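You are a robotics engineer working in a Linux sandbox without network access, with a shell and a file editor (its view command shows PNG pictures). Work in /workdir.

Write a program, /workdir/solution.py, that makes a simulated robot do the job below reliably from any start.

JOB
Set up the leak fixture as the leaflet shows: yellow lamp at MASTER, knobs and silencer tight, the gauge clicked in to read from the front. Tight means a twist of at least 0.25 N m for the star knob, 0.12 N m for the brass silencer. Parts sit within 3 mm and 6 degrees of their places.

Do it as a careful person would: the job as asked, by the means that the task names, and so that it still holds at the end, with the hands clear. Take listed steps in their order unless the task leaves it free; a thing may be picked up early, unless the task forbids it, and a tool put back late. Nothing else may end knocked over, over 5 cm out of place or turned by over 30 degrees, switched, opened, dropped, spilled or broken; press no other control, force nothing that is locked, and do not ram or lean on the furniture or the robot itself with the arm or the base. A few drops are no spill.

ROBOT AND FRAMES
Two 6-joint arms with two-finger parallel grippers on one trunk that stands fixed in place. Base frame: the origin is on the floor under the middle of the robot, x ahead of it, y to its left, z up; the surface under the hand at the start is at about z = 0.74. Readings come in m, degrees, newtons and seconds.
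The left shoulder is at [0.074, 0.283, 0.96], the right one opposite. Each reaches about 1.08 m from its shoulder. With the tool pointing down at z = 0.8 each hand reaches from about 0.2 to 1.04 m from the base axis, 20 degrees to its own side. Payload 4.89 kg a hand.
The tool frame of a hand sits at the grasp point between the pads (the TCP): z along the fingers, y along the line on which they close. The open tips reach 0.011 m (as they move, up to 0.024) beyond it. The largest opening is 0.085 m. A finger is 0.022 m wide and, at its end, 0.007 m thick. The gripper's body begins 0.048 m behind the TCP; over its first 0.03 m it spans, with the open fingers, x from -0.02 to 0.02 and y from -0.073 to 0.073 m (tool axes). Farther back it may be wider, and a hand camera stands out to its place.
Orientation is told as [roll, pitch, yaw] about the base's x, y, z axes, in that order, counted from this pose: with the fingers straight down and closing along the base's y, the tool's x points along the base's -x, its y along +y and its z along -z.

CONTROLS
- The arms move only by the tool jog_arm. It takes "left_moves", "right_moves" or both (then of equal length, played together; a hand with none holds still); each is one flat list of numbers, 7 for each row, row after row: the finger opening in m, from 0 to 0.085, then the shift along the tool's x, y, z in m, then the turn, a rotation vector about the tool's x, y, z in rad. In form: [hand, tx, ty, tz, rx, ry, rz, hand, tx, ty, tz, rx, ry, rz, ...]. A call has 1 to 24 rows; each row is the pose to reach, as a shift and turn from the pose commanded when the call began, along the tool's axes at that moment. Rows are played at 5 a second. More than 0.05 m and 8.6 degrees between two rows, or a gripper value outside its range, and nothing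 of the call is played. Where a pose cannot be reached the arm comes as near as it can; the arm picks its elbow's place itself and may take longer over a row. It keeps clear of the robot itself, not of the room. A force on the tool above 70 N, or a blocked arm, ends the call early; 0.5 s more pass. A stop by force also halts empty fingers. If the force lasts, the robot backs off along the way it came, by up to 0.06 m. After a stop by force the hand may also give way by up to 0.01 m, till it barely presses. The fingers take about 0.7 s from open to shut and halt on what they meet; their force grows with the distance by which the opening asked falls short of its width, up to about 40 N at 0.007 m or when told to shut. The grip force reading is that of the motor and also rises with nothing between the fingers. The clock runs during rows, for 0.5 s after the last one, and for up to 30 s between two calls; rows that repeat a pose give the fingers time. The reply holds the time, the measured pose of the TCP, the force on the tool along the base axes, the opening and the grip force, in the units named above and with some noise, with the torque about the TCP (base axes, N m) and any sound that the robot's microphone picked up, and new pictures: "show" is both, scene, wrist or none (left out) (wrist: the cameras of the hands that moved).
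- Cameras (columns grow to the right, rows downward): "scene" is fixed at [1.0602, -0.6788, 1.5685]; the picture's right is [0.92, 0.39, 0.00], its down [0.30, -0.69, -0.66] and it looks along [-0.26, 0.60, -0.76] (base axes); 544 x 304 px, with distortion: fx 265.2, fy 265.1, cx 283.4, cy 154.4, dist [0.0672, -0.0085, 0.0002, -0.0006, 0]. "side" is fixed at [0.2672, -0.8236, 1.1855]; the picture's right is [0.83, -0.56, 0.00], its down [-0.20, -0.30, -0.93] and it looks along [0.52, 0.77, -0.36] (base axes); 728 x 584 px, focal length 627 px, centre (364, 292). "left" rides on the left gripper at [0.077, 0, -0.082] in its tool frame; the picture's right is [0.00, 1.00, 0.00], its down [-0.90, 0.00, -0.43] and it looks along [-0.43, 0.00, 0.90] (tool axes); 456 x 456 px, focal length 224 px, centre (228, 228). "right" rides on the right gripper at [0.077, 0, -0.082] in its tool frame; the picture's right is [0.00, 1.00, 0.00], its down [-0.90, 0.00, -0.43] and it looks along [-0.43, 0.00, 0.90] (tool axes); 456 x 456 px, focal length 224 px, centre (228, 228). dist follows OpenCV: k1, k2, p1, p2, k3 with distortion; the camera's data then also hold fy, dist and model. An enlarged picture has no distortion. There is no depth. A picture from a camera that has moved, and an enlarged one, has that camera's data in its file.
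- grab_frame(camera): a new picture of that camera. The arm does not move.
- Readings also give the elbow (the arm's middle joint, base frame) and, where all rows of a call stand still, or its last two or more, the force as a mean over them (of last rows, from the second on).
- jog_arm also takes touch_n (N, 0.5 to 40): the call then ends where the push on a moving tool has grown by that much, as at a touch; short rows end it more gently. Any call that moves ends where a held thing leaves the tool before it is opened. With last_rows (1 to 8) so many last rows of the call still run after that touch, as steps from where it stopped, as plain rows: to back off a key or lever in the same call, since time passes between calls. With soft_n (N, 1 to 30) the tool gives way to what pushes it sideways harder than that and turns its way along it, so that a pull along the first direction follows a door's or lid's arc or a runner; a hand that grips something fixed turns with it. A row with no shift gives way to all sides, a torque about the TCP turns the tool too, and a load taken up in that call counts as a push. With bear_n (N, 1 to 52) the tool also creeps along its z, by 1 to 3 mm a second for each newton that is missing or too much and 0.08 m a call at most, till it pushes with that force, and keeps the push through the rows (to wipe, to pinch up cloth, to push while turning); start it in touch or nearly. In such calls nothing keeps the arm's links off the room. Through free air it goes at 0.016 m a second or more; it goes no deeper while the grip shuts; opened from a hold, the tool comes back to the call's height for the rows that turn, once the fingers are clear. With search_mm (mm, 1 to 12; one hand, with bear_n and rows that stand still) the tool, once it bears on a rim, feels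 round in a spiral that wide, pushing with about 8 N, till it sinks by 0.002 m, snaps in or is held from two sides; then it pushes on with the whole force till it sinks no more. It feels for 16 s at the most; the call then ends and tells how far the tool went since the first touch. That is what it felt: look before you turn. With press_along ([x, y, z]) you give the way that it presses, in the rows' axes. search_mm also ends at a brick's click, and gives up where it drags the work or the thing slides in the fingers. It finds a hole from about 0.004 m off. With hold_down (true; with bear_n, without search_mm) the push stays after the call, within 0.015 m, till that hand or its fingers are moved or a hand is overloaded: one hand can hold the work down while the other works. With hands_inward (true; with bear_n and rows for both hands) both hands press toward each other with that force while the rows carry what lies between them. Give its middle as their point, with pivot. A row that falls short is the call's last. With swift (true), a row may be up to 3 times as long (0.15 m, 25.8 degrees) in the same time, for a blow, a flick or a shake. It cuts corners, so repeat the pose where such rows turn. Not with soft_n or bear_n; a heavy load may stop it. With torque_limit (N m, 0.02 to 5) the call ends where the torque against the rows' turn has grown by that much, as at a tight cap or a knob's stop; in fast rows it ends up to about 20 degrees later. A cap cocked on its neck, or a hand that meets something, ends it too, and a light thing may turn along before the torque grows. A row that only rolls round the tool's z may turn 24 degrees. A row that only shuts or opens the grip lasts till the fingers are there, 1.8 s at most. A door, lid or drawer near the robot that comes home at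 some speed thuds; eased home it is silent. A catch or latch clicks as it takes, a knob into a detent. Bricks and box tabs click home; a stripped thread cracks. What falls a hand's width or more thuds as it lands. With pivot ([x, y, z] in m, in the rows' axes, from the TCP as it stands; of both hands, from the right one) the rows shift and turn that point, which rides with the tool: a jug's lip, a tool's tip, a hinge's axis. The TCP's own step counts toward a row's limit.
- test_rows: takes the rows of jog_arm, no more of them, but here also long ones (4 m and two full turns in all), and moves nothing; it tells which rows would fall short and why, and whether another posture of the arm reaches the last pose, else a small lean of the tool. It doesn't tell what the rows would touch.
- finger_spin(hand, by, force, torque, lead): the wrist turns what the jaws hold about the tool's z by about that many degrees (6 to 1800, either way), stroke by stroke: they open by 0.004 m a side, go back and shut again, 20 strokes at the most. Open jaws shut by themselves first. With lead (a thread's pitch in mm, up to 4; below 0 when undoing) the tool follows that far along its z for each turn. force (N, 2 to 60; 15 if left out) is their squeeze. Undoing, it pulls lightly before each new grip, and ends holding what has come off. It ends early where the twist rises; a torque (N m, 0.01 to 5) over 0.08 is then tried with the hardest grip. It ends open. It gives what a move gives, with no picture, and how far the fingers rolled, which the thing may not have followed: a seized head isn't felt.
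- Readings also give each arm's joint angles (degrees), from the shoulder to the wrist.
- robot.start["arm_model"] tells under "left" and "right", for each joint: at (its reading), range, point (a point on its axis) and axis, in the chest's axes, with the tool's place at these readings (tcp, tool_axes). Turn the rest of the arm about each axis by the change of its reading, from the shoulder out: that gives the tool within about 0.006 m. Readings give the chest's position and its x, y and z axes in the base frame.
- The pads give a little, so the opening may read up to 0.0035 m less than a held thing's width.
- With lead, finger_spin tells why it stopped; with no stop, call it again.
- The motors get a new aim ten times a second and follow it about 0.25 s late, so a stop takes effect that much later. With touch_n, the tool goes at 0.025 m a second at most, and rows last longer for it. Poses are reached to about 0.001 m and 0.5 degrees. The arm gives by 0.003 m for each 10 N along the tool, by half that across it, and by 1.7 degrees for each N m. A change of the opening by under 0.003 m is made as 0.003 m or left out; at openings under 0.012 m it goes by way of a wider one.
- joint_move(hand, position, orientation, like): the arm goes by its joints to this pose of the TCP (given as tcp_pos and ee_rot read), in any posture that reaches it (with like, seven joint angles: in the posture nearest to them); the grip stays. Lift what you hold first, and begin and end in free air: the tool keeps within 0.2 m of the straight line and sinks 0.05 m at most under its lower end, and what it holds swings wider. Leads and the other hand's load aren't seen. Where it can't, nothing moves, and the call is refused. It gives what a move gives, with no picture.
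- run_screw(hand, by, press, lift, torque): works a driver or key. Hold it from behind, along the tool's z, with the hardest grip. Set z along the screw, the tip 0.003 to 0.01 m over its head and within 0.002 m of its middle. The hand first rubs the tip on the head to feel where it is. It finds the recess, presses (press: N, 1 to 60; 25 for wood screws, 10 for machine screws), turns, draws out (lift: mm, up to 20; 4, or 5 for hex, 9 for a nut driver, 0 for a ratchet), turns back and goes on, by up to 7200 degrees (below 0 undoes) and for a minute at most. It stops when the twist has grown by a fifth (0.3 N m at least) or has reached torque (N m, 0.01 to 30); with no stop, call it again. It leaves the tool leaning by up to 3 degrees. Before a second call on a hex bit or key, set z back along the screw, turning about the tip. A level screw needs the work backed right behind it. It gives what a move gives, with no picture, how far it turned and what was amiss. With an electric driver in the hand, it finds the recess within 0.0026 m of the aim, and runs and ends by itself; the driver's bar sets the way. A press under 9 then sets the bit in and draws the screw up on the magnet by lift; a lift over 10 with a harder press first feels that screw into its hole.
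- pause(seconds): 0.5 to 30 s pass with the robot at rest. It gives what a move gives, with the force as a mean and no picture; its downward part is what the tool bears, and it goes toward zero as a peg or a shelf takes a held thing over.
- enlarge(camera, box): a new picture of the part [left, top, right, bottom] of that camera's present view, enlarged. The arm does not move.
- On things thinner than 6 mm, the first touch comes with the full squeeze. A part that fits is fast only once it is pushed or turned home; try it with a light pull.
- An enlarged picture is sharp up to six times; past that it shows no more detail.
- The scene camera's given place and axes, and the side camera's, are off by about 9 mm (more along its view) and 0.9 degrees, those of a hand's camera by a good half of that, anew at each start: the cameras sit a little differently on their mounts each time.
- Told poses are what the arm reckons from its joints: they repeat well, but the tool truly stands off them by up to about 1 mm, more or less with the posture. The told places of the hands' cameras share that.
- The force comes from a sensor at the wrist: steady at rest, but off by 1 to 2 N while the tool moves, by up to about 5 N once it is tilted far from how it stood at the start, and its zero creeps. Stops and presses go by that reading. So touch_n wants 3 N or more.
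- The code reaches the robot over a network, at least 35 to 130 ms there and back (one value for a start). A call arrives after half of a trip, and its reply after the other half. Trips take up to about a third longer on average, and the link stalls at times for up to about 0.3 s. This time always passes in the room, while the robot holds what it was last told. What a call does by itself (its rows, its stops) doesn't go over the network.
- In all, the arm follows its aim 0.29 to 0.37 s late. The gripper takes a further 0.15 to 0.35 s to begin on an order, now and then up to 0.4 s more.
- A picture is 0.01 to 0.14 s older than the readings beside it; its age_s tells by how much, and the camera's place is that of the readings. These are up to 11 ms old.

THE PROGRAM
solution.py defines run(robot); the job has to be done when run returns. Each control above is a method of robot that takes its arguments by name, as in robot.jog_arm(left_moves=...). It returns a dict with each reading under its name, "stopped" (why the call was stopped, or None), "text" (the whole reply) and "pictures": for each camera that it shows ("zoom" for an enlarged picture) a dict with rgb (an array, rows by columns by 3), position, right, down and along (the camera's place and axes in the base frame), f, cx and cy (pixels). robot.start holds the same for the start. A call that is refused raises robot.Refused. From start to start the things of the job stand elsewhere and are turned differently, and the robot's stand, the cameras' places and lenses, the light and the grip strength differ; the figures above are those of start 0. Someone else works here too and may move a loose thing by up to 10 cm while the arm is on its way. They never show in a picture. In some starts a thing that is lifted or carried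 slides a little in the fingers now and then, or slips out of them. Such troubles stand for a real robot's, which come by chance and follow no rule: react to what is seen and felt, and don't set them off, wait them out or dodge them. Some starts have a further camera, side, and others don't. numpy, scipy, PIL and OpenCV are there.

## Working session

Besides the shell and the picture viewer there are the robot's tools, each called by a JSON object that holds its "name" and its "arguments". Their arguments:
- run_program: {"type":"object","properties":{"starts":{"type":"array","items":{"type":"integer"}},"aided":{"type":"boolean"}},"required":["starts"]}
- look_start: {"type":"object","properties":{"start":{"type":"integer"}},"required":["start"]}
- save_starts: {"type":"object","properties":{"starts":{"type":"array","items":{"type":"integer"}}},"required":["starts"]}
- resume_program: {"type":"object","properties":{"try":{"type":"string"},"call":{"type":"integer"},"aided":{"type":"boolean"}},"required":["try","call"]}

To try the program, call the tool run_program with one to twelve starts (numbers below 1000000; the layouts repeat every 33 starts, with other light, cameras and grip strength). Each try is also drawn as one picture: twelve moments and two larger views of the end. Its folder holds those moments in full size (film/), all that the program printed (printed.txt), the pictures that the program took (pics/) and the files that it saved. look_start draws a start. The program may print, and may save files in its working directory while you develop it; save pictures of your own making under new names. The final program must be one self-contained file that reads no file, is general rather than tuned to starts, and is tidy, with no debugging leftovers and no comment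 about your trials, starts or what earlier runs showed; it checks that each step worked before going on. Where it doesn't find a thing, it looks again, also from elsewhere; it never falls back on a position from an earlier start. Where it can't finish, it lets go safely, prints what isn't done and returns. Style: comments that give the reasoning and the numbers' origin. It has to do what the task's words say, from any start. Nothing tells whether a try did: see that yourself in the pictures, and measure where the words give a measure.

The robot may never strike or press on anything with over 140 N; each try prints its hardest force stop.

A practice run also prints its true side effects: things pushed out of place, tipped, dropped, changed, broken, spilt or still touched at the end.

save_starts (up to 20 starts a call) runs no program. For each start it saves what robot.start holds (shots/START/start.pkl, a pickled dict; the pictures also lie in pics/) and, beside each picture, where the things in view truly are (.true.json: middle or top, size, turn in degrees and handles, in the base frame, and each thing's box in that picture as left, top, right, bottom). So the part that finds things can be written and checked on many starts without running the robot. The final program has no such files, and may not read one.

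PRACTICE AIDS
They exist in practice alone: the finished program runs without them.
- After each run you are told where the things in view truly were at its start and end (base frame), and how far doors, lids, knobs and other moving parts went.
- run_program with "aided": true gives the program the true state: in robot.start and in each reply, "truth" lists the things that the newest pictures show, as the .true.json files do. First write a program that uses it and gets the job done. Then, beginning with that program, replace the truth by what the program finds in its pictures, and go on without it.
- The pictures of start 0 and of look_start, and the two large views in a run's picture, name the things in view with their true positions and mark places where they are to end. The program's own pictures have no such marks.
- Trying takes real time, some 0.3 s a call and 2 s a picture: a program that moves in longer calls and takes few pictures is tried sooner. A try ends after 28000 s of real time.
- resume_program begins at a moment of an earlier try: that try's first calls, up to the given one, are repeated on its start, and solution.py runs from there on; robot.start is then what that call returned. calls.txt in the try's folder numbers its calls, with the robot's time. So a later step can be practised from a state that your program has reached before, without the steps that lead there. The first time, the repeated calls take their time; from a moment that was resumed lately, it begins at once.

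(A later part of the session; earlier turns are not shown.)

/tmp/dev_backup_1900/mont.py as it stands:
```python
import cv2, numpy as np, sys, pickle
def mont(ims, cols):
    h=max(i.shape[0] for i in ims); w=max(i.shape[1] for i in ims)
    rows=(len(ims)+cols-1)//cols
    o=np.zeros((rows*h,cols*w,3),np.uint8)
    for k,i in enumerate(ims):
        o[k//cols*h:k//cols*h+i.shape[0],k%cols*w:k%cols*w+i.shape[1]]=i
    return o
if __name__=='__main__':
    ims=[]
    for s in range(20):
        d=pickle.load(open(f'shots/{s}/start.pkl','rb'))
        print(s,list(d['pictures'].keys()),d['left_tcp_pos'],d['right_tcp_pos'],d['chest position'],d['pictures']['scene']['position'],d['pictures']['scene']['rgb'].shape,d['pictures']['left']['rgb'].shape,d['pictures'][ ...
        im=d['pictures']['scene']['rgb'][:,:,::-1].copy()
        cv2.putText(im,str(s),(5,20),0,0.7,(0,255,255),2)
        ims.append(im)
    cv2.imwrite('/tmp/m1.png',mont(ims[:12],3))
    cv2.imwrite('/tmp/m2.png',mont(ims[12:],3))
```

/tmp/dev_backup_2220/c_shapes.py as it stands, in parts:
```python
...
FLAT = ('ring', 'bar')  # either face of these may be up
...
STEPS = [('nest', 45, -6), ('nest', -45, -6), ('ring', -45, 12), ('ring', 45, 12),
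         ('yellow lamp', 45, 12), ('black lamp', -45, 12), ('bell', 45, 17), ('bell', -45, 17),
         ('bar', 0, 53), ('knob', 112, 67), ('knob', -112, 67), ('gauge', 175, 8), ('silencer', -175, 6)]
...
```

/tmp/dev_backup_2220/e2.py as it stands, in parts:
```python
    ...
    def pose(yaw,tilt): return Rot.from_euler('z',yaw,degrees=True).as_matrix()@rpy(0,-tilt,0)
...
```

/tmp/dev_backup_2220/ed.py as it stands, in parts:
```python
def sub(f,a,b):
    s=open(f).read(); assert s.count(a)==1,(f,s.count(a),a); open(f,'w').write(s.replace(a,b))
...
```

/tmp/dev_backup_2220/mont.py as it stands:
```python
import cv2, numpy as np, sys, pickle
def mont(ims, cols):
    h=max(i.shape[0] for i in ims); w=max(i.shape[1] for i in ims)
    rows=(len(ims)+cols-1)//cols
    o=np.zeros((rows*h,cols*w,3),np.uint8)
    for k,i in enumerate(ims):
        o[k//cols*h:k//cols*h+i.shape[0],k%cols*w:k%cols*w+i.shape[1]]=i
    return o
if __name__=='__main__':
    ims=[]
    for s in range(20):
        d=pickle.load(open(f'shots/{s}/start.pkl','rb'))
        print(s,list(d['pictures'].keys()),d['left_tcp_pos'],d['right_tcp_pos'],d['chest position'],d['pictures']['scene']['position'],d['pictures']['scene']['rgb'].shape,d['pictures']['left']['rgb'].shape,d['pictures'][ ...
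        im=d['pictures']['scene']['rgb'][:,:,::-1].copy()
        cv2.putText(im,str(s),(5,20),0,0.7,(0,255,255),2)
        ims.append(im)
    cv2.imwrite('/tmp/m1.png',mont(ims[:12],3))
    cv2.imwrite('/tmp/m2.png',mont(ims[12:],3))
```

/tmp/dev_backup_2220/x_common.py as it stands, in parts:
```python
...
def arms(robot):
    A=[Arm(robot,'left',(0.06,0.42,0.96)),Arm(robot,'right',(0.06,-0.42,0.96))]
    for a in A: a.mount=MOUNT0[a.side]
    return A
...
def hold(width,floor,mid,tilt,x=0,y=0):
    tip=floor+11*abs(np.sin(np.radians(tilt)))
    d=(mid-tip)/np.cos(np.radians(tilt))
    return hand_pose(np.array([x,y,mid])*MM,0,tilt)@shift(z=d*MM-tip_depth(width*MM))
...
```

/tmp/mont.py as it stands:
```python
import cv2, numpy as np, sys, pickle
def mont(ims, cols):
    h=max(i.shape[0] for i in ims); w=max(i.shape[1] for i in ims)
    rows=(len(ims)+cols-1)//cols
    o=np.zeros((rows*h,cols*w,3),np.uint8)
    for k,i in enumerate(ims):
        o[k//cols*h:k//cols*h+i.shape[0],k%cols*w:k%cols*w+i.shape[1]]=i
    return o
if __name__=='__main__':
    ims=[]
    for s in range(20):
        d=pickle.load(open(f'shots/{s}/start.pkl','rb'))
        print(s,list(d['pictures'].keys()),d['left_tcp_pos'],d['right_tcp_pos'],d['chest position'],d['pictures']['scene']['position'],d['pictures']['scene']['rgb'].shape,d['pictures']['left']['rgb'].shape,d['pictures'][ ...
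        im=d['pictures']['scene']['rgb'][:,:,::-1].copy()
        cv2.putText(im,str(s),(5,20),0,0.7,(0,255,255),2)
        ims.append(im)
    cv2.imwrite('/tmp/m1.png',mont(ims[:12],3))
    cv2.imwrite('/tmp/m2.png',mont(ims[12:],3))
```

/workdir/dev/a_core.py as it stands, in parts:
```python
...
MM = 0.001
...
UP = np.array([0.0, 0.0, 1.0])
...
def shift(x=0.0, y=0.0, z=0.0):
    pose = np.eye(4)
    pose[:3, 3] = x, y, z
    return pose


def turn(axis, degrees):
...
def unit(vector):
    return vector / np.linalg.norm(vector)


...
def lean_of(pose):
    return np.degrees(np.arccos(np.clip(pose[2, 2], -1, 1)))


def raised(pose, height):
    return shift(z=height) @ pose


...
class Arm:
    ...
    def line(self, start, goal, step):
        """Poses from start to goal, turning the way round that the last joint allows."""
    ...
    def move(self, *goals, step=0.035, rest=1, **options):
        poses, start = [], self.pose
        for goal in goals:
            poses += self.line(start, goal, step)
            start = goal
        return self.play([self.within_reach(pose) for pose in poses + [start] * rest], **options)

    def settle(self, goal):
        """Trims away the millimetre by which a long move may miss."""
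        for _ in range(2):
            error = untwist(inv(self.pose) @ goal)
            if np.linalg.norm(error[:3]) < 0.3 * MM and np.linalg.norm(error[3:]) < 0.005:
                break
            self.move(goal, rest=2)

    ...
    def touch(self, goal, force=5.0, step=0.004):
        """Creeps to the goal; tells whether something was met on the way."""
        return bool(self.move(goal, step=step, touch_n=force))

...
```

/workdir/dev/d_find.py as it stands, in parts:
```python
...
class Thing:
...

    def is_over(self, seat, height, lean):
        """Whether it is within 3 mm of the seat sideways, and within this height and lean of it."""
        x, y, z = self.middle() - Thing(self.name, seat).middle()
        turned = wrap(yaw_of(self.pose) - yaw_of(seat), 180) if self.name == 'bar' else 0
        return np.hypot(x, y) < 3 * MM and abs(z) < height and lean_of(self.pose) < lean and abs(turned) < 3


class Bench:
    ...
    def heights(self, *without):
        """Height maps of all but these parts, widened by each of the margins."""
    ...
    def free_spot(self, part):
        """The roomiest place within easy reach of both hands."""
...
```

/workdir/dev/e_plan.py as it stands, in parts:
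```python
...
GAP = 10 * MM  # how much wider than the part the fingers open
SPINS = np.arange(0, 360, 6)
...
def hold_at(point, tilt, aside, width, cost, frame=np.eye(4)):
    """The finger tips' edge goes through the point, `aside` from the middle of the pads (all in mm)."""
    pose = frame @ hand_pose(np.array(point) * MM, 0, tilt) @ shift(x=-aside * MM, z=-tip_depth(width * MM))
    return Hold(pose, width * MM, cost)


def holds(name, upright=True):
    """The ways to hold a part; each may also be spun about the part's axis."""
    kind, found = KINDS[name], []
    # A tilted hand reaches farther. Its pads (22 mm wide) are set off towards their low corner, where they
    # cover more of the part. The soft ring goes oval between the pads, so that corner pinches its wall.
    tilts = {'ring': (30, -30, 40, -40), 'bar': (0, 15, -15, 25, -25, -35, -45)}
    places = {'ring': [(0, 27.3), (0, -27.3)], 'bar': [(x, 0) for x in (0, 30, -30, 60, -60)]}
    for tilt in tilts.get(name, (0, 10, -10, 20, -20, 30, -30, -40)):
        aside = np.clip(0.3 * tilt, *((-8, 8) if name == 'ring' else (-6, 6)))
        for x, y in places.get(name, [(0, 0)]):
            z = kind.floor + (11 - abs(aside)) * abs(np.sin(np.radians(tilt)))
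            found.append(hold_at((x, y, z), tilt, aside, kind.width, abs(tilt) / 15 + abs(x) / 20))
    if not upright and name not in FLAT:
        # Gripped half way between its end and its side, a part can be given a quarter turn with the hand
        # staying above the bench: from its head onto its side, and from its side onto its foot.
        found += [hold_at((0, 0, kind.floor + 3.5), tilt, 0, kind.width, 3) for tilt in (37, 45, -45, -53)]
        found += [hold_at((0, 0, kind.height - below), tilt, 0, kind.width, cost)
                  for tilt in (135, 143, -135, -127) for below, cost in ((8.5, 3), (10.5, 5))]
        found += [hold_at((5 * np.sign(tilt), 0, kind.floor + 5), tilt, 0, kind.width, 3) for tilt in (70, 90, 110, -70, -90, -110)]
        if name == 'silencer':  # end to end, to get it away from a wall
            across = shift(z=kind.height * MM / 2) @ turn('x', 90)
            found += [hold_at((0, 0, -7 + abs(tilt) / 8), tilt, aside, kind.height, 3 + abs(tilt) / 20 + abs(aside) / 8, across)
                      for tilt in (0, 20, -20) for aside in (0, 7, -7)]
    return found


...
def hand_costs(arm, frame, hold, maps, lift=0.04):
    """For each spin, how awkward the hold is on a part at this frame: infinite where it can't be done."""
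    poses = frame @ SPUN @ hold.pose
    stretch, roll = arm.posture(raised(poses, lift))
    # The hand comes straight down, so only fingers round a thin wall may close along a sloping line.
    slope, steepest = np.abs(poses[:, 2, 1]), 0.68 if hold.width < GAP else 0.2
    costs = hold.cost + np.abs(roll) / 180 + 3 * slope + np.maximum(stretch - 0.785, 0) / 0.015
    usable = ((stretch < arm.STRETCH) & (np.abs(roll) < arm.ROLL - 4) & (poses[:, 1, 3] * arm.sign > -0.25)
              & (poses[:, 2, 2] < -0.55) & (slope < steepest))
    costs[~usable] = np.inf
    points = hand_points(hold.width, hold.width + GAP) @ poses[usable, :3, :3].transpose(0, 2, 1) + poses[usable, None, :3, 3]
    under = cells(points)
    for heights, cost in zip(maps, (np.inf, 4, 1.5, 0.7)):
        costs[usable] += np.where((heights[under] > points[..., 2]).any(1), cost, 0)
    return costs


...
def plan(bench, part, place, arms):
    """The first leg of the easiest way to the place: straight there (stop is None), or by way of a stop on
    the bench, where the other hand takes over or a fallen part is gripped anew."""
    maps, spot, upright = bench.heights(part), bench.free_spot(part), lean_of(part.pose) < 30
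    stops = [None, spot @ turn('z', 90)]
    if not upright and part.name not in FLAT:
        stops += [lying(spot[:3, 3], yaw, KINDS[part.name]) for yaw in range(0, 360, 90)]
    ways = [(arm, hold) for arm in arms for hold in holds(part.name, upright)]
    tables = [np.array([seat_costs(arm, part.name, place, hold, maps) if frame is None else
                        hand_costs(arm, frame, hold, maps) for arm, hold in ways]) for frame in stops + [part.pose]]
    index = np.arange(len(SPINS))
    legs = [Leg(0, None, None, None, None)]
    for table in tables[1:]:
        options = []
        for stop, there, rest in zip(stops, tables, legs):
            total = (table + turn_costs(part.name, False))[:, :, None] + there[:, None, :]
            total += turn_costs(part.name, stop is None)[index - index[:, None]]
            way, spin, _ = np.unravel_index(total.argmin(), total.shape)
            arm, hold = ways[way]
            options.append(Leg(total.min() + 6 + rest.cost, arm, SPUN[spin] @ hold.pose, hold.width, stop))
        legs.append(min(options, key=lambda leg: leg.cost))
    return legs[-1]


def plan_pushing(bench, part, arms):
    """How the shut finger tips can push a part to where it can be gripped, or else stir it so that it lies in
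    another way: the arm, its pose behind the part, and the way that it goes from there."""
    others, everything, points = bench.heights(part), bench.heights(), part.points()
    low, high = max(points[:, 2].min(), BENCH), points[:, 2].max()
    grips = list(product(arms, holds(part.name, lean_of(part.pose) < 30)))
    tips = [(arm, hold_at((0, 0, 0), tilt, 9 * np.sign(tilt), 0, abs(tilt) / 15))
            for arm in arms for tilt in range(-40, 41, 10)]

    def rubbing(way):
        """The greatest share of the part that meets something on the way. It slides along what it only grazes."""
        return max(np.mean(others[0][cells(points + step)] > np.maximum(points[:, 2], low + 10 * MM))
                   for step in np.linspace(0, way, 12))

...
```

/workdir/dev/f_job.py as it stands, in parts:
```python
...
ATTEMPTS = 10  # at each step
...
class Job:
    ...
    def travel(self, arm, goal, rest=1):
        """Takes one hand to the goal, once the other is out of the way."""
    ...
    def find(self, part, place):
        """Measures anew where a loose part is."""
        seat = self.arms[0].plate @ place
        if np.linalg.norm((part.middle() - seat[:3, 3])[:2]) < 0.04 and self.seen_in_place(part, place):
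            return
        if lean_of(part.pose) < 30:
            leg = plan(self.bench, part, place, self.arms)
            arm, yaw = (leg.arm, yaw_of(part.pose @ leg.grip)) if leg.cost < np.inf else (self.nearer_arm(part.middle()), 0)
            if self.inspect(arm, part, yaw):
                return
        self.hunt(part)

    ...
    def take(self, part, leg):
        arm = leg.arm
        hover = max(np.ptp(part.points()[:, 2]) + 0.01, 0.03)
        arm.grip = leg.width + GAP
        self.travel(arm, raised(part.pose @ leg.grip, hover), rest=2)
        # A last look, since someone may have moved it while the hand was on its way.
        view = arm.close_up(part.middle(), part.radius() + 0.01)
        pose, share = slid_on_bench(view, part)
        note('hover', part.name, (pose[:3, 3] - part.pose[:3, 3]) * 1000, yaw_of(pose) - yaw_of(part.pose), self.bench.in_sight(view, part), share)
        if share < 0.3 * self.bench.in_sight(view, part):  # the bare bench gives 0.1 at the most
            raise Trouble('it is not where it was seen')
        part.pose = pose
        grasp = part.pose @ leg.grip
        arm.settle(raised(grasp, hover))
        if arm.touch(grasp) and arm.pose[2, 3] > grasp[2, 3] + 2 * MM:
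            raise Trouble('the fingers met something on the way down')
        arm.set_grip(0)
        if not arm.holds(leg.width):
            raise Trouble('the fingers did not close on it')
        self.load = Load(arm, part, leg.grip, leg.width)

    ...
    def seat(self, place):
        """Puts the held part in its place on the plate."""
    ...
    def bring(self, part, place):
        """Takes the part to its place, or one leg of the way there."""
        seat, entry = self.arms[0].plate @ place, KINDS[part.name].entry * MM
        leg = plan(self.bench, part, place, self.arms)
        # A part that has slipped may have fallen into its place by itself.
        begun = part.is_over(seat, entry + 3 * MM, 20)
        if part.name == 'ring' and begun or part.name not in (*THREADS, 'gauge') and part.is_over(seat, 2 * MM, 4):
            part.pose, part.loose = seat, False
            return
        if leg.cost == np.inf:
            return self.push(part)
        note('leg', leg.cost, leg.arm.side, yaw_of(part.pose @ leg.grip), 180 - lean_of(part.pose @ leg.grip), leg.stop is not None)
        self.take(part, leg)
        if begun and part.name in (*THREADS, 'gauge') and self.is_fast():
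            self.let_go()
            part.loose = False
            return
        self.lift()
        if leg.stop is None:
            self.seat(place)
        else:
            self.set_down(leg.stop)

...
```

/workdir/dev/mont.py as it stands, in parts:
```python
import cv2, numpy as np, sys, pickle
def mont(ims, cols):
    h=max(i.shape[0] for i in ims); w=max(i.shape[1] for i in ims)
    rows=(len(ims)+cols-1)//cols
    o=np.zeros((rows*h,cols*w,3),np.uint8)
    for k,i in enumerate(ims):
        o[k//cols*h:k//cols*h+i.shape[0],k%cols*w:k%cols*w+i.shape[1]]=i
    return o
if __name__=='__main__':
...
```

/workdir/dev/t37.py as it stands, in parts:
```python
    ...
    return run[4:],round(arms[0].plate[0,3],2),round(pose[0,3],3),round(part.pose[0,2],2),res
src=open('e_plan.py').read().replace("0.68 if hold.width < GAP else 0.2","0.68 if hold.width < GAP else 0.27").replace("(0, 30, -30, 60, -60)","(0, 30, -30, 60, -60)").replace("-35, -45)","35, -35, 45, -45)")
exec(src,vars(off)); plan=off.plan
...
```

```bash
cd /workdir; python3 - <<'P'
import sys; sys.path.insert(0,'dev')
from mont import mont
import cv2
names='118_zoom 120_zoom 129_zoom 142_zoom 145_zoom 155_zoom 159_zoom 162_zoom 179_zoom 182_zoom 188_zoom 197_zoom'.split()
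ims=[]
for n in names:
    im=cv2.resize(cv2.imread(f'runs/040_start16/pics/{n}.png'),(400,400)); cv2.putText(im,n,(5,20),0,0.7,(0,255,255),2); ims.append(im)
cv2.imwrite('/tmp/a.png',mont(ims,4))
P
```

```text
(no output)
```

View /tmp/a.png

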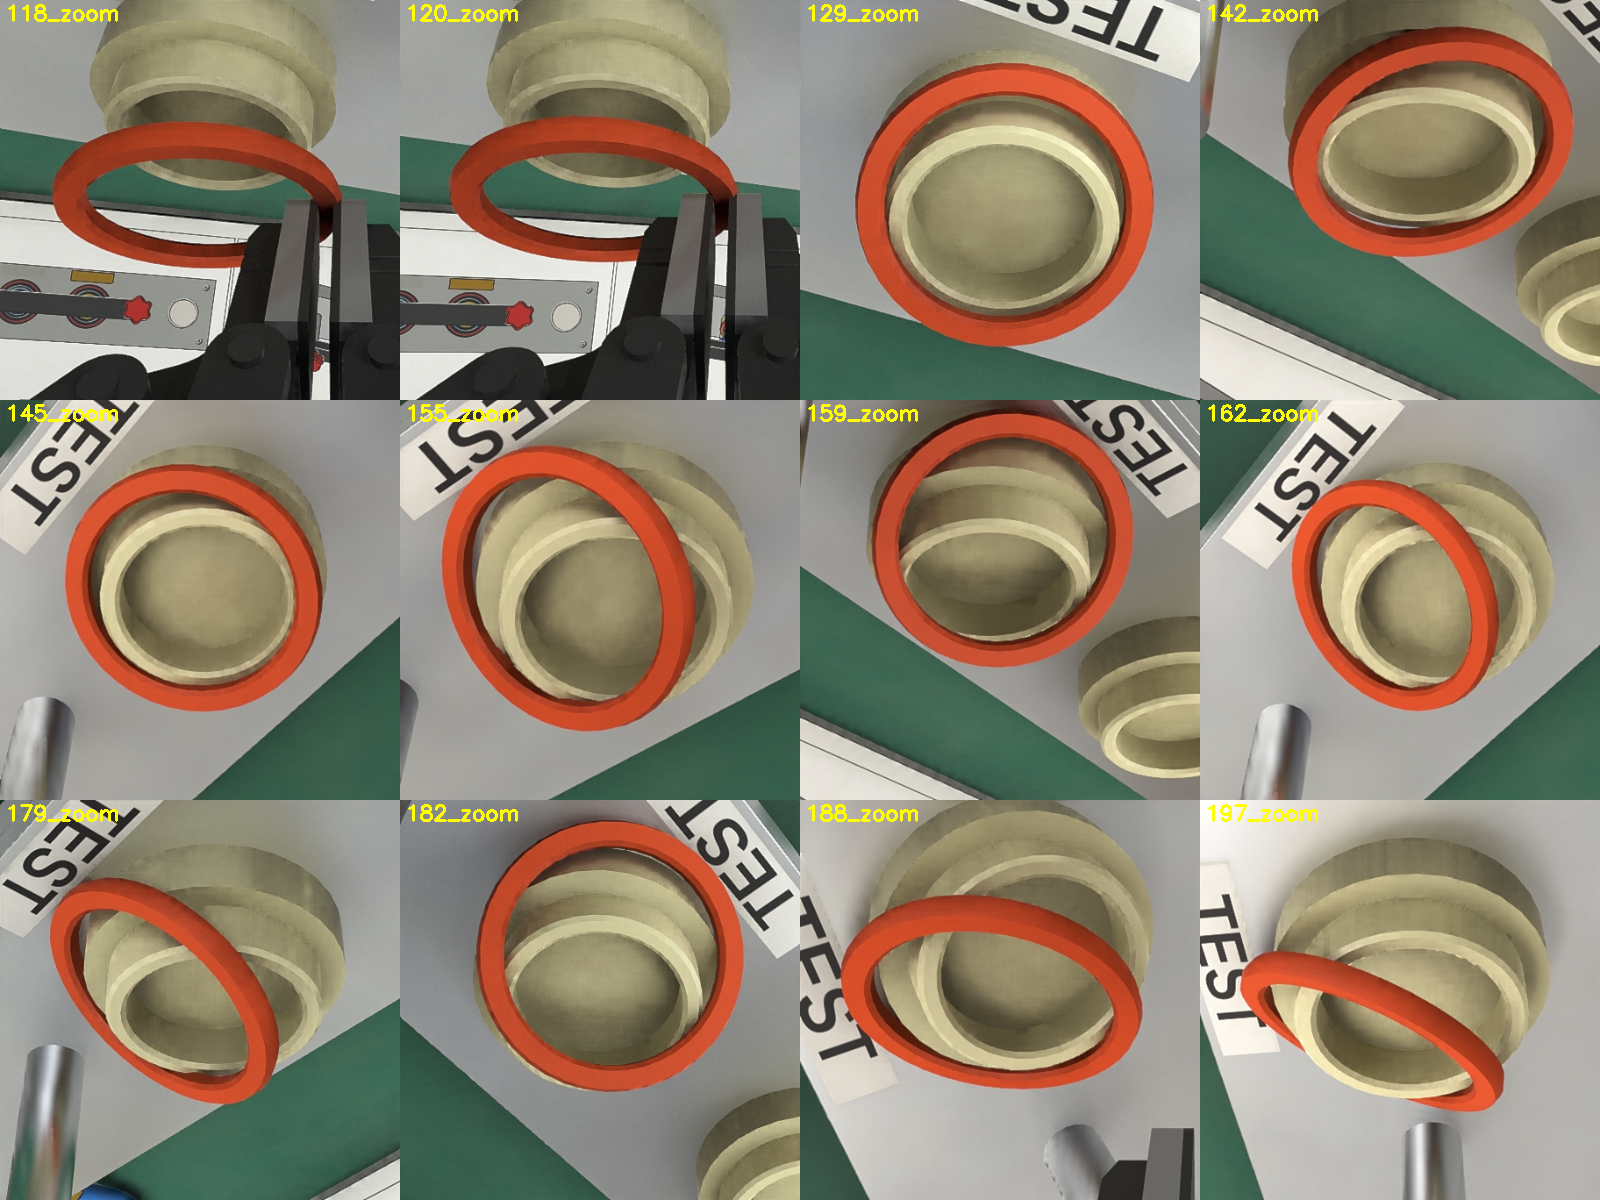

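```bash
cp -r /workdir/dev /tmp/dev_backup_0030; cd /workdir/dev; cat ed.py; python3 - <<'P'
from ed import *
sub('e_plan.py', """    if not upright and name not in FLAT:
        # Gripped half way""", """    if not upright and name == 'ring':  # propped up, it rocks away from a pinch, so the fingers reach 6 mm past it
        found += [hold_at((0, y, -6), tilt, 0.15 * tilt, 6.5, abs(tilt) / 15) for y in (27.3, -27.3) for tilt in range(-40, 41, 10)]
    if not upright and name not in FLAT:
        # Gripped half way""")
sub('e_plan.py', """    maps, spot, upright = bench.heights(part), bench.free_spot(part), lean_of(part.pose) < 30
    stops = [None, spot @ turn('z', 90)]
""", """    maps, spot, upright = bench.heights(part), bench.free_spot(part), part.is_upright()
    propped = part.name == 'ring' and not upright
    stops = [None, raised(spot, 7 * MM * propped) @ turn('z', 90)]
""")
sub('e_plan.py', """    index = np.arange(len(SPINS))
    legs =""", """    if propped:  # a pinch only where there is no room for a deeper grip
        tables[-1][[hold.width < 6 * MM for _, hold in ways]] += 30
    index = np.arange(len(SPINS))
    legs =""")
sub('e_plan.py', "holds(part.name, lean_of(part.pose) < 30)))", "holds(part.name, part.is_upright())))")
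sub('d_find.py', """    def is_over(self, seat, height, lean):""", """    def is_upright(self):
        return lean_of(self.pose) < (8 if self.name == 'ring' else 30)

    def is_over(self, seat, height, lean):""")
sub('f_job.py', """        if lean_of(part.pose) < 30:
            leg = plan(""", """        if part.is_upright():
            leg = plan(""")
sub('f_job.py', """        begun = part.is_over(seat, entry + 3 * MM, 20)
        if part.name == 'ring' and begun or""", """        # A ring that hangs aslant on the collar would only be pressed off its seat.
        begun = part.is_over(seat, entry + 3 * MM, 20)
        if part.name == 'ring' and begun and part.is_upright() or""")
sub('f_job.py', """        arm.grip = leg.width + GAP
        self.travel(arm, raised(part.pose @ leg.grip, hover), rest=2)
""", """        arm.grip = leg.width + GAP
        # The last 12 mm run square to the closing line, so that the pads of a sloping grip pass the part.
        closing = (part.pose @ leg.grip)[:3, 1]
        before = shift(*0.012 * unit(UP - closing[2] * closing))
        self.travel(arm, raised(before @ part.pose @ leg.grip, hover - 0.012), rest=2)
""")
sub('f_job.py', """        arm.settle(raised(grasp, hover))
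        if arm.touch(grasp) and arm.pose""", """        arm.settle(raised(before @ grasp, hover - 0.012))
        if arm.move(before @ grasp, grasp, step=0.004, touch_n=5) and arm.pose""")
sub('e_plan.py', "    # The hand comes straight down, so only fingers round a thin wall may close along a sloping line.\n", "    # The hand comes down from above, so only fingers round a thin wall may close along a sloping line.\n")
P
cat > /tmp/x.py <<'P'
RESUME=('040_start16',2); ATTEMPTS=3; del STEPS[3:]
_restore = restore
def restore(self):
    _restore(self)
    ring = min((t for t in self.bench.things if t.name == 'ring'), key=lambda t: t.pose[1, 3])
    ring.pose = self.arms[0].plate @ shift(0, -45 * MM, 12 * MM)
P
./mk /tmp/x.py
```

```text
def sub(f,a,b):
    s=open(f).read(); assert s.count(a)==1,(f,s.count(a),a); open(f,'w').write(s.replace(a,b))
def between(f,a,b,new):
    s=open(f).read(); i=s.index(a); j=s.index(b,i) if b else len(s); open(f,'w').write(s[:i]+new+s[j:])
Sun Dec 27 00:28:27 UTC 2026
```

{"name": "resume_program", "arguments": {"try": "040_start16", "call": 135, "aided": true}}

```text
start 16: the program ran to its end; ended at 757 s after 197 calls; force stops 0; side effects: none; picture: runs/041_start16/film.png
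truly, at the start (base frame, m): nylon nest middle [0.789, 0.228, 0.755], turned 103.0 degrees; seal ring middle [0.75, -0.234, 0.754], turned -91.0 degrees; master marker lamp middle [0.783, 0.019, 0.753], turned -147.0 degrees; test bell middle [0.772, 0.367, 0.758], turned -104.0 degrees; nylon nest middle [0.675, 0.216, 0.755], turned -172.0 degrees; seal ring middle [0.748, -0.324, 0.754], turned -91.0 degrees; marker lamp middle [0.784, 0.106, 0.753], turned 16.0 degrees; test bell middle [0.654, 0.395, 0.758], turned -37.0 degrees; clamp bar middle [0.672, 0.037, 0.747], turned -116.0 degrees; star knob middle [0.834, -0.319, 0.752], turned -63.0 degrees; star knob middle [0.833, -0.216, 0.752], turned -87.0 degrees; pressure gauge middle [0.982, 0.43, 0.767], turned -38.0 degrees; brass silencer middle [0.962, 0.369, 0.773], turned -108.0 degrees; seal rest middle [0.749, -0.279, 0.746], turned -91.0 degrees
truly, at the end (base frame, m): nylon nest middle [0.89, 0.095, 0.77], turned 60.0 degrees; seal ring middle [0.887, 0.004, 0.791], turned -110.0 degrees; master marker lamp middle [0.783, 0.019, 0.753], turned -147.0 degrees; test bell middle [0.772, 0.367, 0.758], turned -104.0 degrees; nylon nest middle [0.89, 0.005, 0.77], turned 163.0 degrees; seal ring middle [0.873, -0.007, 0.78], turned -60.0 degrees; marker lamp middle [0.784, 0.106, 0.753], turned 16.0 degrees; test bell middle [0.654, 0.395, 0.758], turned -37.0 degrees; clamp bar middle [0.672, 0.037, 0.747], turned -116.0 degrees; star knob middle [0.834, -0.319, 0.752], turned -63.0 degrees; star knob middle [0.833, -0.216, 0.752], turned -87.0 degrees; pressure gauge middle [0.982, 0.43, 0.767], turned -38.0 degrees; brass silencer middle [0.962, 0.369, 0.773], turned -108.0 degrees; seal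 rest middle [0.749, -0.279, 0.746], turned -91.0 degrees
rray([ 0.854     , -0.022     ,  0.77718414]), array([ 0.8 | truth-believed [7.4 6.  5. ] yaw -60.0 tilt 32
ring: it does not sit in its place
[440.6] check ring [ 1.  -3.7  2.4] [2.  2.6 0. ] 0.46 0 5.51 | truth-believed [-1.5  0.6 14.5] yaw -110.0 tilt 8
[444.4] inspect ring [0.89   0.0041 0.7747] [ 0.8896 -0.0025  0.74  ] -0.00 0.00 0.06 | truth-believed [-3.  -0.1 13.8] yaw -110.0 tilt 8
[447.6] hunt ring [0.89   0.0041 0.765 ] [ 0.862 -0.02   0.765] 0 
[465.9] examine ring [ 0.9 -0.   0.8] -114.27 84.67 0.21 [array([ 0.866, -0.024,  0.765]), array([ 0.86 , -0.014,  0. | truth-believed [ 8.2 11.6 10.5] yaw -60.0 tilt 32
[465.9] hunt ring [0.89   0.0041 0.765 ] None 0 
[483.5] hunt ring [0.88  0.15  0.765] None 0 
[493.4] hunt ring [ 0.88  -0.15   0.765] None 0 
[502.6] hunt ring [0.6   0.15  0.765] None 0 
[511.7] hunt ring [ 0.6   -0.15   0.765] None 0 
[520.5] hunt ring [0.88  0.45  0.765] None 0 
[528.7] hunt ring [ 0.88  -0.45   0.765] None 0 
[535.1] hunt ring [0.6   0.45  0.765] None 0 
[539.8] hunt ring [ 0.6   -0.45   0.765] None 0 
[549.1] hunt ring [0.89   0.0041 0.765 ] [ 0.86  -0.018  0.765] 40 
[567.9] examine ring [ 0.9 -0.   0.8] -141.96 82.18 0.25 [array([ 0.864, -0.02 ,  0.765]), array([ 0.858, -0.01 ,  0. | truth-believed [18.1  5.5 -5.6] yaw -60.0 tilt 32
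[567.9] hunt ring [0.89   0.0041 0.765 ] None 40 
[586.6] hunt ring [0.88  0.15  0.765] None 40 
[596.5] hunt ring [ 0.88  -0.15   0.765] None 40 
[605.9] hunt ring [0.6   0.15  0.765] None 40 
[614.8] hunt ring [ 0.6   -0.15   0.765] None 40 
[623.6] hunt ring [0.88  0.45  0.765] None 40 
[631.9] hunt ring [ 0.88  -0.45   0.765] None 40 
[639.3] hunt ring [0.6   0.45  0.765] None 40 
[646.0] hunt ring [ 0.6   -0.45   0.765] None 40 
[655.6] hunt ring [0.89   0.0041 0.765 ] [ 0.86  -0.02   0.765] -40 
[673.0] examine ring [ 0.9 -0.   0.8] -118.64 79.35 0.20 [array([ 0.86 , -0.02 ,  0.765]), array([ 0.862, -0.018,  0. | truth-believed [10.7 11.9 10.7] yaw -60.0 tilt 32
[673.0] hunt ring [0.89   0.0041 0.765 ] None -40 
[691.4] hunt ring [0.88  0.15  0.765] None -40 
[701.3] hunt ring [ 0.88  -0.15   0.765] None -40 
[710.3] hunt ring [0.6   0.15  0.765] None -40 
[718.8] hunt ring [ 0.6   -0.15   0.765] None -40 
[727.2] hunt ring [0.88  0.45  0.765] None -40 
[735.5] hunt ring [ 0.88  -0.45   0.765] None -40 
[742.9] hunt ring [0.6   0.45  0.765] None -40 
[749.5] hunt ring [ 0.6   -0.45   0.765] None -40 
ring: it was not found
Stopped: the ring could not be fitted. Not done: ring
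```

```bash
cd /workdir/dev; cat > /tmp/x.py <<'P'
RESUME=('040_start16',2); ATTEMPTS=3; del STEPS[3:]
_restore = restore
def restore(self):
    _restore(self)
    ring, other = sorted((t for t in self.bench.things if t.name == 'ring'), key=lambda t: t.pose[1, 3])
    ring.pose = self.arms[0].plate @ shift(0, -45 * MM, 12 * MM); other.loose = False
P
./mk /tmp/x.py
```

```text
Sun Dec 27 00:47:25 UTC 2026
```

{"name": "resume_program", "arguments": {"try": "040_start16", "call": 135, "aided": true}}

```text
start 16: the program ran to its end; ended at 418 s after 68 calls; force stops 0; side effects: none; picture: runs/042_start16/film.png
truly, at the start (base frame, m): nylon nest middle [0.789, 0.228, 0.755], turned 103.0 degrees; seal ring middle [0.75, -0.234, 0.754], turned -91.0 degrees; master marker lamp middle [0.783, 0.019, 0.753], turned -147.0 degrees; test bell middle [0.772, 0.367, 0.758], turned -104.0 degrees; nylon nest middle [0.675, 0.216, 0.755], turned -172.0 degrees; seal ring middle [0.748, -0.324, 0.754], turned -91.0 degrees; marker lamp middle [0.784, 0.106, 0.753], turned 16.0 degrees; test bell middle [0.654, 0.395, 0.758], turned -37.0 degrees; clamp bar middle [0.672, 0.037, 0.747], turned -116.0 degrees; star knob middle [0.834, -0.319, 0.752], turned -63.0 degrees; star knob middle [0.833, -0.216, 0.752], turned -87.0 degrees; pressure gauge middle [0.982, 0.43, 0.767], turned -38.0 degrees; brass silencer middle [0.962, 0.369, 0.773], turned -108.0 degrees; seal rest middle [0.749, -0.279, 0.746], turned -91.0 degrees
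truly, at the end (base frame, m): nylon nest middle [0.89, 0.095, 0.77], turned 60.0 degrees; seal ring middle [0.75, -0.234, 0.754], turned -91.0 degrees; master marker lamp middle [0.783, 0.019, 0.753], turned -147.0 degrees; test bell middle [0.772, 0.367, 0.758], turned -104.0 degrees; nylon nest middle [0.89, 0.005, 0.77], turned 161.0 degrees; seal ring middle [0.89, 0.006, 0.776], turned -51.0 degrees; marker lamp middle [0.784, 0.106, 0.753], turned 16.0 degrees; test bell middle [0.654, 0.395, 0.758], turned -37.0 degrees; clamp bar middle [0.672, 0.037, 0.747], turned -116.0 degrees; star knob middle [0.834, -0.319, 0.752], turned -63.0 degrees; star knob middle [0.833, -0.216, 0.752], turned -87.0 degrees; pressure gauge middle [0.982, 0.43, 0.767], turned -38.0 degrees; brass silencer middle [0.962, 0.369, 0.773], turned -108.0 degrees; seal rest middle [0.749, -0.279, 0.746], turned -91.0 degrees
[278.1] ===== ring -45 
STATE 2 call 79
[280.9] check ring [ 0.8 -1.7  1.6] [-3.  -5.1  0. ] 0.17 0 4.27 | truth-believed [-8.5 -4.4  3.5] yaw -55.0 tilt 34
[284.7] inspect ring [0.8885 0.0034 0.774 ] [ 0.8929 -0.001   0.74  ] -0.00 0.00 0.35 | truth-believed [-8.5 -4.4  3.5] yaw -55.0 tilt 34
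[287.9] hunt ring [0.8885 0.0034 0.765 ] [0.89  0.002 0.765] 0 
[297.1] examine ring [ 0.9 -0.   0.8] -137.71 33.67 0.96 [array([0.91 , 0.04 , 0.765]), array([ 0.89 , -0.006,  0.765 | truth-believed [1.  1.5 0. ] yaw -55.0 tilt 34
[297.1] leg 20.07 left -51.69 33.67 True 
[309.3] hover ring [ 0.8 -0.3  0. ] 0.12 0.97 0.97 | truth-believed [1.  1.5 0. ] yaw -55.0 tilt 34
[331.6] in hand ring [ 1.3  0.8 -0.2] 1.61 0.98 1.65 | truth-believed [2.1 1.5 0.4] yaw -25.0 tilt 2
[333.9] in hand ring [ 0.3 -0.5 -0.2] 0.31 0.99 0.47 | truth-believed [0.6 0.6 0.9] yaw -24.0 tilt 1
   [339.2] left p=[559.7  80.2 763.4] w=7.7 gf=38.9 F=[-0.2 -0.7  0.4] M=[ 0.11 -0.02  0.  ] stop=stopped in row 10 (left hand): the force on the tool changed by as much as was asked; the  heard=None
[356.2] inspect ring [0.5502 0.0561 0.7448] [0.5511 0.0571 0.74  ] -0.00 0.00 0.88 | truth-believed [ 0.8  1.9 -5.3] yaw -25.0 tilt 0
[356.2] leg 10.02 right 36.00 30.00 False 
[361.6] hover ring [ 0.4 -0.1  0. ] 0.00 1.00 0.99 | truth-believed [-0.1  0.9 -0.5] yaw -25.0 tilt 0
[383.4] in hand ring [-5.1 -0.9  2. ] 6.23 0.99 4.45 | truth-believed [-6.1 -0.2  2.8] yaw -54.0 tilt 6
[385.7] in hand ring [-0.4  0.   0.6] 0.44 0.99 0.44 | truth-believed [-0.3  0.8  0.4] yaw -51.0 tilt 1
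[390.4] above its depth -2.70 
[390.4] above its depth -2.70 
   [402.7] right p=[894.4   6.7 800.8] w=52.2 gf=0.2 F=[0.3 0.2 1.7] M=[0.01 0.07 0.02] stop=stopped in row 13 (right hand): the force on the tool changed by as much as was asked; the heard=None
[402.7] pressed -1.14 
[406.4] check ring [ 1.1  1.4 -1.7] [ 0.5 -0.2 -0. ] 0.76 0 1.01 | truth-believed [ 0.   1.9 -1.2] yaw -51.0 tilt 0
The fixture is set up.
```

{"name": "resume_program", "arguments": {"try": "040_start16", "call": 102, "aided": true}}

```text
start 16: the program ran to its end; ended at 293 s after 43 calls; force stops 0; side effects: none; picture: runs/043_start16/film.png
truly, at the start (base frame, m): nylon nest middle [0.789, 0.228, 0.755], turned 103.0 degrees; seal ring middle [0.75, -0.234, 0.754], turned -91.0 degrees; master marker lamp middle [0.783, 0.019, 0.753], turned -147.0 degrees; test bell middle [0.772, 0.367, 0.758], turned -104.0 degrees; nylon nest middle [0.675, 0.216, 0.755], turned -172.0 degrees; seal ring middle [0.748, -0.324, 0.754], turned -91.0 degrees; marker lamp middle [0.784, 0.106, 0.753], turned 16.0 degrees; test bell middle [0.654, 0.395, 0.758], turned -37.0 degrees; clamp bar middle [0.672, 0.037, 0.747], turned -116.0 degrees; star knob middle [0.834, -0.319, 0.752], turned -63.0 degrees; star knob middle [0.833, -0.216, 0.752], turned -87.0 degrees; pressure gauge middle [0.982, 0.43, 0.767], turned -38.0 degrees; brass silencer middle [0.962, 0.369, 0.773], turned -108.0 degrees; seal rest middle [0.749, -0.279, 0.746], turned -91.0 degrees
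truly, at the end (base frame, m): nylon nest middle [0.89, 0.095, 0.77], turned 60.0 degrees; seal ring middle [0.75, -0.234, 0.754], turned -91.0 degrees; master marker lamp middle [0.783, 0.019, 0.753], turned -147.0 degrees; test bell middle [0.772, 0.367, 0.758], turned -104.0 degrees; nylon nest middle [0.89, 0.005, 0.77], turned 158.0 degrees; seal ring middle [0.89, 0.005, 0.776], turned 1.0 degrees; marker lamp middle [0.784, 0.106, 0.753], turned 16.0 degrees; test bell middle [0.654, 0.395, 0.758], turned -37.0 degrees; clamp bar middle [0.672, 0.037, 0.747], turned -116.0 degrees; star knob middle [0.834, -0.319, 0.752], turned -63.0 degrees; star knob middle [0.833, -0.216, 0.752], turned -87.0 degrees; pressure gauge middle [0.982, 0.43, 0.767], turned -38.0 degrees; brass silencer middle [0.962, 0.369, 0.773], turned -108.0 degrees; seal rest middle [0.749, -0.279, 0.746], turned -91.0 degrees
[204.9] ===== ring -45 
STATE 2 call 79
[208.7] check ring [-1.9 -0.3  5.4] [  2.  -13.5  -0.1] 1.00 0 6.26 | truth-believed [-3.  -0.1  5.8] yaw -60.0 tilt 14
[223.6] inspect ring [0.8885 0.0034 0.774 ] [0.8964 0.0033 0.752 ] -0.00 0.00 0.29 | truth-believed [-1.5  0.6  6.5] yaw -60.0 tilt 14
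[226.8] hunt ring [0.8885 0.0034 0.765 ] [0.896 0.004 0.765] 0 
[236.1] examine ring [0.9 0.  0.8] -137.41 13.45 0.89 [array([0.914, 0.032, 0.765]), array([ 0.898, -0.006,  0.765 | truth-believed [1.2 1.2 0.4] yaw -60.0 tilt 14
[236.1] leg 43.29 left -82.76 32.03 False 
[248.4] hover ring [0.3 0.1 0. ] -0.00 0.84 0.78 | truth-believed [1.2 1.2 0.4] yaw -60.0 tilt 14
[261.4] in hand ring [-1.1  1.2  0.6] 3.25 1.00 1.87 | truth-believed [-0.6  1.9  1.7] yaw 1.0 tilt 3
[263.9] in hand ring [0.1 0.  0. ] 0.14 1.00 0.12 | truth-believed [0.4 0.8 1.2] yaw 3.0 tilt 0
[267.4] above its depth -3.27 
[267.4] above its depth -3.27 
[279.6] pressed -1.92 
[283.3] check ring [ 1.1  0.3 -1.9] [-0.2 -0.   0. ] 0.78 0 1.17 | truth-believed [ 1.5  1.6 -0.5] yaw 1.0 tilt 0
The fixture is set up.
```

```bash
cd /workdir; for r in runs/02[0-9]* runs/03[0-3]* runs/040*; do awk -v r=$r '/=====/{s=$3} s=="ring" && /in hand ring/{last=$0} s=="ring" && /above its depth/ && !(seen[$1]++){print r, $NF, "|", prev} {prev=substr($0,1,150)}' $r/printed.txt; done | cut -c1-210 | tail -50
```

```text
runs/020_start6 0.12 |    [220.2] right p=[878.9 -76.2 811.7] w=4.3 gf=37.1 F=[0.6 0.4 1.5] M=[-0.08  0.07  0.02] stop=stopped in row 5 (right hand): the force on the tool c
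runs/020_start6 -2.79 |    [310.3] left p=[879.4 -28.3 811.1] w=4.3 gf=37.5 F=[0.9 0.6 1.7] M=[ 0.    0.15 -0.08] stop=stopped in row 6 (left hand): the force on the tool cha
runs/020_start7 -0.44 |    [189.5] right p=[880.1 -69.6 812.2] w=5.6 gf=27.2 F=[0.7 0.5 1.9] M=[-0.08  0.09 -0.06] stop=stopped in row 6 (right hand): the force on the tool c
runs/020_start7 0.20 |    [234.5] right p=[873.    8.  812.5] w=4.4 gf=26.2 F=[0.2 0.6 0.7] M=[-0.08 -0.05 -0.09] stop=stopped in row 6 (right hand): the force on the tool c
runs/021_start10 -0.45 |    [468.7] left p=[876.1 -14.7 812.1] w=4.7 gf=35.3 F=[ 0.5 -0.2  1.4] M=[0.04 0.14 0.04] stop=stopped in row 6 (left hand): the force on the tool cha
runs/021_start10 -0.84 |    [546.1] left p=[881.5  72.6 812.1] w=5.1 gf=36.4 F=[0.  0.  2.9] M=[0.07 0.15 0.09] stop=stopped in row 6 (left hand): the force on the tool change
runs/021_start11 -1.14 |    [385.0] right p=[ 881.2 -121.1  811.6] w=4.7 gf=28.7 F=[0.6 0.7 2. ] M=[-0.13  0.09 -0.02] stop=stopped in row 6 (right hand): the force on the too
runs/021_start11 -0.58 |    [473.2] left p=[876.  -76.2 811.4] w=4.7 gf=29.0 F=[-1.3 -0.1  2. ] M=[ 0.07 -0.09  0.09] stop=stopped in row 6 (left hand): the force on the tool 
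runs/021_start8 0.43 |    [367.4] right p=[880.2 -72.4 812.6] w=4.9 gf=29.4 F=[-0.1 -2.2  0.1] M=[ 0.3  -0.06  0.18] stop=stopped in row 5 (right hand): the force on the too
runs/021_start8 0.28 |    [508.2] right p=[881.1 -71.4 812.5] w=4.9 gf=29.7 F=[-0.8 -1.8 -0.5] M=[ 0.24 -0.19  0.13] stop=stopped in row 5 (right hand): the force on the too
runs/021_start9 -0.23 |    [502.6] right p=[877.9 -73.3 811.8] w=4.3 gf=40.0 F=[ 1.  -0.1  1. ] M=[0.02 0.07 0.05] stop=stopped in row 6 (right hand): the force on the tool c
runs/021_start9 -3.05 | [670.9] in hand ring [ 0.5  0.4 -0.4] 0.49 1.00 0.31 | truth-believed [ 1.  -0.7  0.2] yaw -120.0 tilt 0
runs/022_start12 -1.76 |    [287.6] right p=[881.6  28.2 811.7] w=4.3 gf=27.5 F=[1.2 0.3 1.7] M=[-0.07  0.13 -0.06] stop=stopped in row 6 (right hand): the force on the tool c
runs/022_start12 -1.17 |    [335.6] right p=[874.4 113.8 811.6] w=4.9 gf=28.1 F=[ 1.5 -0.4  2. ] M=[-0.02  0.21  0.02] stop=stopped in row 6 (right hand): the force on the too
runs/022_start13 -2.19 | [318.2] in hand ring [-0.3  0.2  0. ] 0.07 1.00 0.34 | truth-believed [-0.7 -0.4  0.3] yaw -75.0 tilt 0
runs/022_start13 -1.55 |    [370.4] right p=[921.3  62.5 811.1] w=4.4 gf=34.1 F=[1.2 1.2 2.1] M=[-0.14  0.15  0.03] stop=stopped in row 6 (right hand): the force on the tool c
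runs/022_start14 -3.07 | [335.2] in hand ring [-0.1  0.1  0.4] 0.25 1.00 0.54 | truth-believed [ 0.1 -0.1 -0.7] yaw 62.0 tilt 0
runs/022_start14 -0.28 |    [494.0] left p=[867.2  59.3 810.7] w=4.6 gf=36.7 F=[0.5 0.2 2. ] M=[ 0.03  0.12 -0.04] stop=stopped in row 6 (left hand): the force on the tool cha
runs/022_start8 0.03 |    [407.4] right p=[880.5 -71.  812.5] w=4.9 gf=30.0 F=[-0.3 -1.5  0.2] M=[ 0.18 -0.1   0.12] stop=stopped in row 6 (right hand): the force on the too
runs/022_start8 -0.19 |    [499.3] left p=[878.3 -28.1 811.2] w=4.9 gf=29.3 F=[ 2.4 -0.8  2.8] M=[0.14 0.39 0.05] stop=stopped in row 6 (left hand): the force on the tool cha
runs/025_start16 -2.13 |    [183.9] right p=[877.2  25.8 811.3] w=4.6 gf=35.0 F=[0.8 1.2 2.7] M=[-0.13  0.14  0.02] stop=stopped in row 7 (right hand): the force on the tool c
runs/025_start17 -0.42 |    [186.1] right p=[878.4 -74.9 811.6] w=4.8 gf=25.3 F=[-0.6  0.1  1.8] M=[-0.04 -0.02 -0.03] stop=stopped in row 6 (right hand): the force on the too
runs/025_start17 -0.94 |    [231.8] right p=[874.5  11.2 811.7] w=4.5 gf=25.6 F=[-0.9  0.7  1.9] M=[-0.13 -0.06 -0.08] stop=stopped in row 6 (right hand): the force on the too
runs/025_start18 0.09 |    [182.6] right p=[878.7 -72.8 811.6] w=4.8 gf=33.4 F=[-0.1 -1.1  0.8] M=[ 0.11 -0.1   0.07] stop=stopped in row 6 (right hand): the force on the too
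runs/025_start18 -1.78 |    [230.9] right p=[896.1 -29.5 811.4] w=4.8 gf=33.0 F=[ 0.  -1.   1.2] M=[ 0.12 -0.05  0.11] stop=stopped in row 6 (right hand): the force on the too
runs/025_start19 -0.92 |    [196.9] right p=[880.7 -71.4 811.3] w=4.8 gf=40.2 F=[ 1.8 -1.5 -0.2] M=[0.21 0.15 0.14] stop=stopped in row 6 (right hand): the force on the tool c
runs/025_start19 -1.82 |    [244.6] right p=[892.1 -30.3 811.1] w=4.3 gf=39.1 F=[ 1.9 -1.5  0.3] M=[0.22 0.08 0.14] stop=stopped in row 6 (right hand): the force on the tool c
runs/030_start16 -1.58 |    [323.0] right p=[870.4 109.1 811.3] w=4.6 gf=35.3 F=[0.4 1.1 2. ] M=[-0.09  0.   -0.02] stop=stopped in row 6 (right hand): the force on the tool c
runs/031_start0 -0.49 |    [266.5] right p=[ 867.9 -109.2  811.3] w=4.3 gf=36.3 F=[-0.6 -0.4  2.7] M=[-0.06 -0.07 -0.03] stop=stopped in row 6 (right hand): the force on the 
runs/031_start0 -2.37 |    [479.0] right p=[897.6 -30.  811.3] w=4.3 gf=35.8 F=[ 0.8 -0.3  0.9] M=[0.1  0.02 0.06] stop=stopped in row 6 (right hand): the force on the tool c
runs/031_start2 -0.38 |    [260.1] left p=[892.2 -69.8 811.7] w=4.8 gf=31.3 F=[1.3 0.2 0.8] M=[-0.05  0.09 -0.08] stop=stopped in row 6 (left hand): the force on the tool cha
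runs/031_start2 -1.72 |    [425.3] right p=[894.1 -30.2 811.3] w=4.3 gf=31.5 F=[0.1 0.1 2.7] M=[-0.03  0.08  0.  ] stop=stopped in row 6 (right hand): the force on the tool c
runs/031_start4 -1.38 |    [390.1] left p=[875.6 -15.1 811.3] w=4.3 gf=38.1 F=[0.6 1.6 1.2] M=[-0.17 -0.03 -0.07] stop=stopped in row 6 (left hand): the force on the tool cha
runs/031_start4 -2.64 | [493.4] in hand ring [-0.3 -0.1  0.1] 0.29 0.99 0.15 | truth-believed [-0.5  0.1  0.6] yaw 52.0 tilt 0
runs/032_start3 -1.27 |    [474.4] right p=[923.   63.3 811. ] w=4.8 gf=40.0 F=[0.2 0.2 2.4] M=[-0.12  0.1   0.04] stop=stopped in row 6 (right hand): the force on the tool c
runs/033_start10 -0.76 |    [172.9] left p=[896.5  31.  812.5] w=4.7 gf=35.7 F=[0.5 0.  1.9] M=[-0.01  0.17  0.08] stop=stopped in row 6 (left hand): the force on the tool cha
runs/033_start10 -0.19 |    [222.0] left p=[878.5  72.9 812.4] w=4.7 gf=36.0 F=[-0.1 -0.8  2.8] M=[0.06 0.17 0.07] stop=stopped in row 6 (left hand): the force on the tool cha
runs/033_start11 -0.01 |    [187.4] right p=[ 878.5 -125.   812. ] w=4.7 gf=29.5 F=[1.  0.5 1.7] M=[-0.15  0.14  0.  ] stop=stopped in row 6 (right hand): the force on the too
runs/033_start11 -0.38 |    [237.1] right p=[872.6 -37.9 811.8] w=5.1 gf=29.0 F=[1.8 0.6 2.9] M=[-0.13  0.27  0.05] stop=stopped in row 5 (right hand): the force on the tool c
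runs/033_start13 -1.25 |    [187.3] right p=[925.8 -26.  811.3] w=4.4 gf=34.2 F=[0.1 0.2 2. ] M=[-0.07  0.06  0.05] stop=stopped in row 6 (right hand): the force on the tool c
runs/033_start13 -2.73 | [229.8] in hand ring [ 0.4 -0.3  0.1] 0.29 0.98 0.63 | truth-believed [ 1.2 -0.6  0.6] yaw -74.0 tilt 0
runs/033_start9 -2.36 |    [194.0] right p=[ 872.1 -115.5  810.7] w=4.0 gf=40.0 F=[1.  0.5 1.6] M=[-0.03  0.16 -0.05] stop=stopped in row 6 (right hand): the force on the too
runs/033_start9 0.14 |    [246.1] right p=[871.4  12.9 810.9] w=4.8 gf=40.5 F=[ 0.8 -0.3  1.1] M=[0.05 0.04 0.07] stop=stopped in row 5 (right hand): the force on the tool c
runs/040_start12 -1.11 |    [195.1] right p=[907.6 -13.9 811.9] w=4.3 gf=27.0 F=[ 1.8 -0.1  2.6] M=[0.06 0.19 0.04] stop=stopped in row 6 (right hand): the force on the tool c
runs/040_start12 -0.60 |    [245.5] right p=[874.7 112.3 811.8] w=4.9 gf=27.6 F=[ 1.4 -0.3  2.3] M=[0.03 0.21 0.03] stop=stopped in row 6 (right hand): the force on the tool c
runs/040_start14 -1.01 |    [207.7] right p=[905.3 -64.5 811.5] w=4.9 gf=36.6 F=[ 0.2 -1.2  1.9] M=[0.14 0.04 0.09] stop=stopped in row 6 (right hand): the force on the tool c
runs/040_start14 -1.32 |    [256.4] right p=[870.5  60.7 811.4] w=4.9 gf=37.1 F=[-0.4 -1.2  1.1] M=[ 0.13 -0.05  0.07] stop=stopped in row 6 (right hand): the force on the too
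runs/040_start16 -2.39 |    [198.7] right p=[875.9  25.3 810.9] w=0.0 gf=31.1 F=[0.6 1.6 1.4] M=[-0.22  0.14 -0.03] stop=stopped in row 4 (right hand): the held thing left the
runs/040_start8 0.75 |    [209.7] right p=[878.6 -72.9 812.7] w=4.9 gf=29.6 F=[ 0.1 -0.7  0.4] M=[ 0.15 -0.1   0.08] stop=stopped in row 6 (right hand): the force on the too
runs/040_start8 0.39 |    [257.8] right p=[874.9  14.1 812.6] w=4.9 gf=29.9 F=[-0.8 -0.8  0.2] M=[ 0.17 -0.14  0.02] stop=stopped in row 6 (right hand): the force on the too
```

```bash
cd /workdir/dev; echo "ATTEMPTS = 5" > /tmp/x.py; ./mk /tmp/x.py
```

```text
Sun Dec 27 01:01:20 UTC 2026
```

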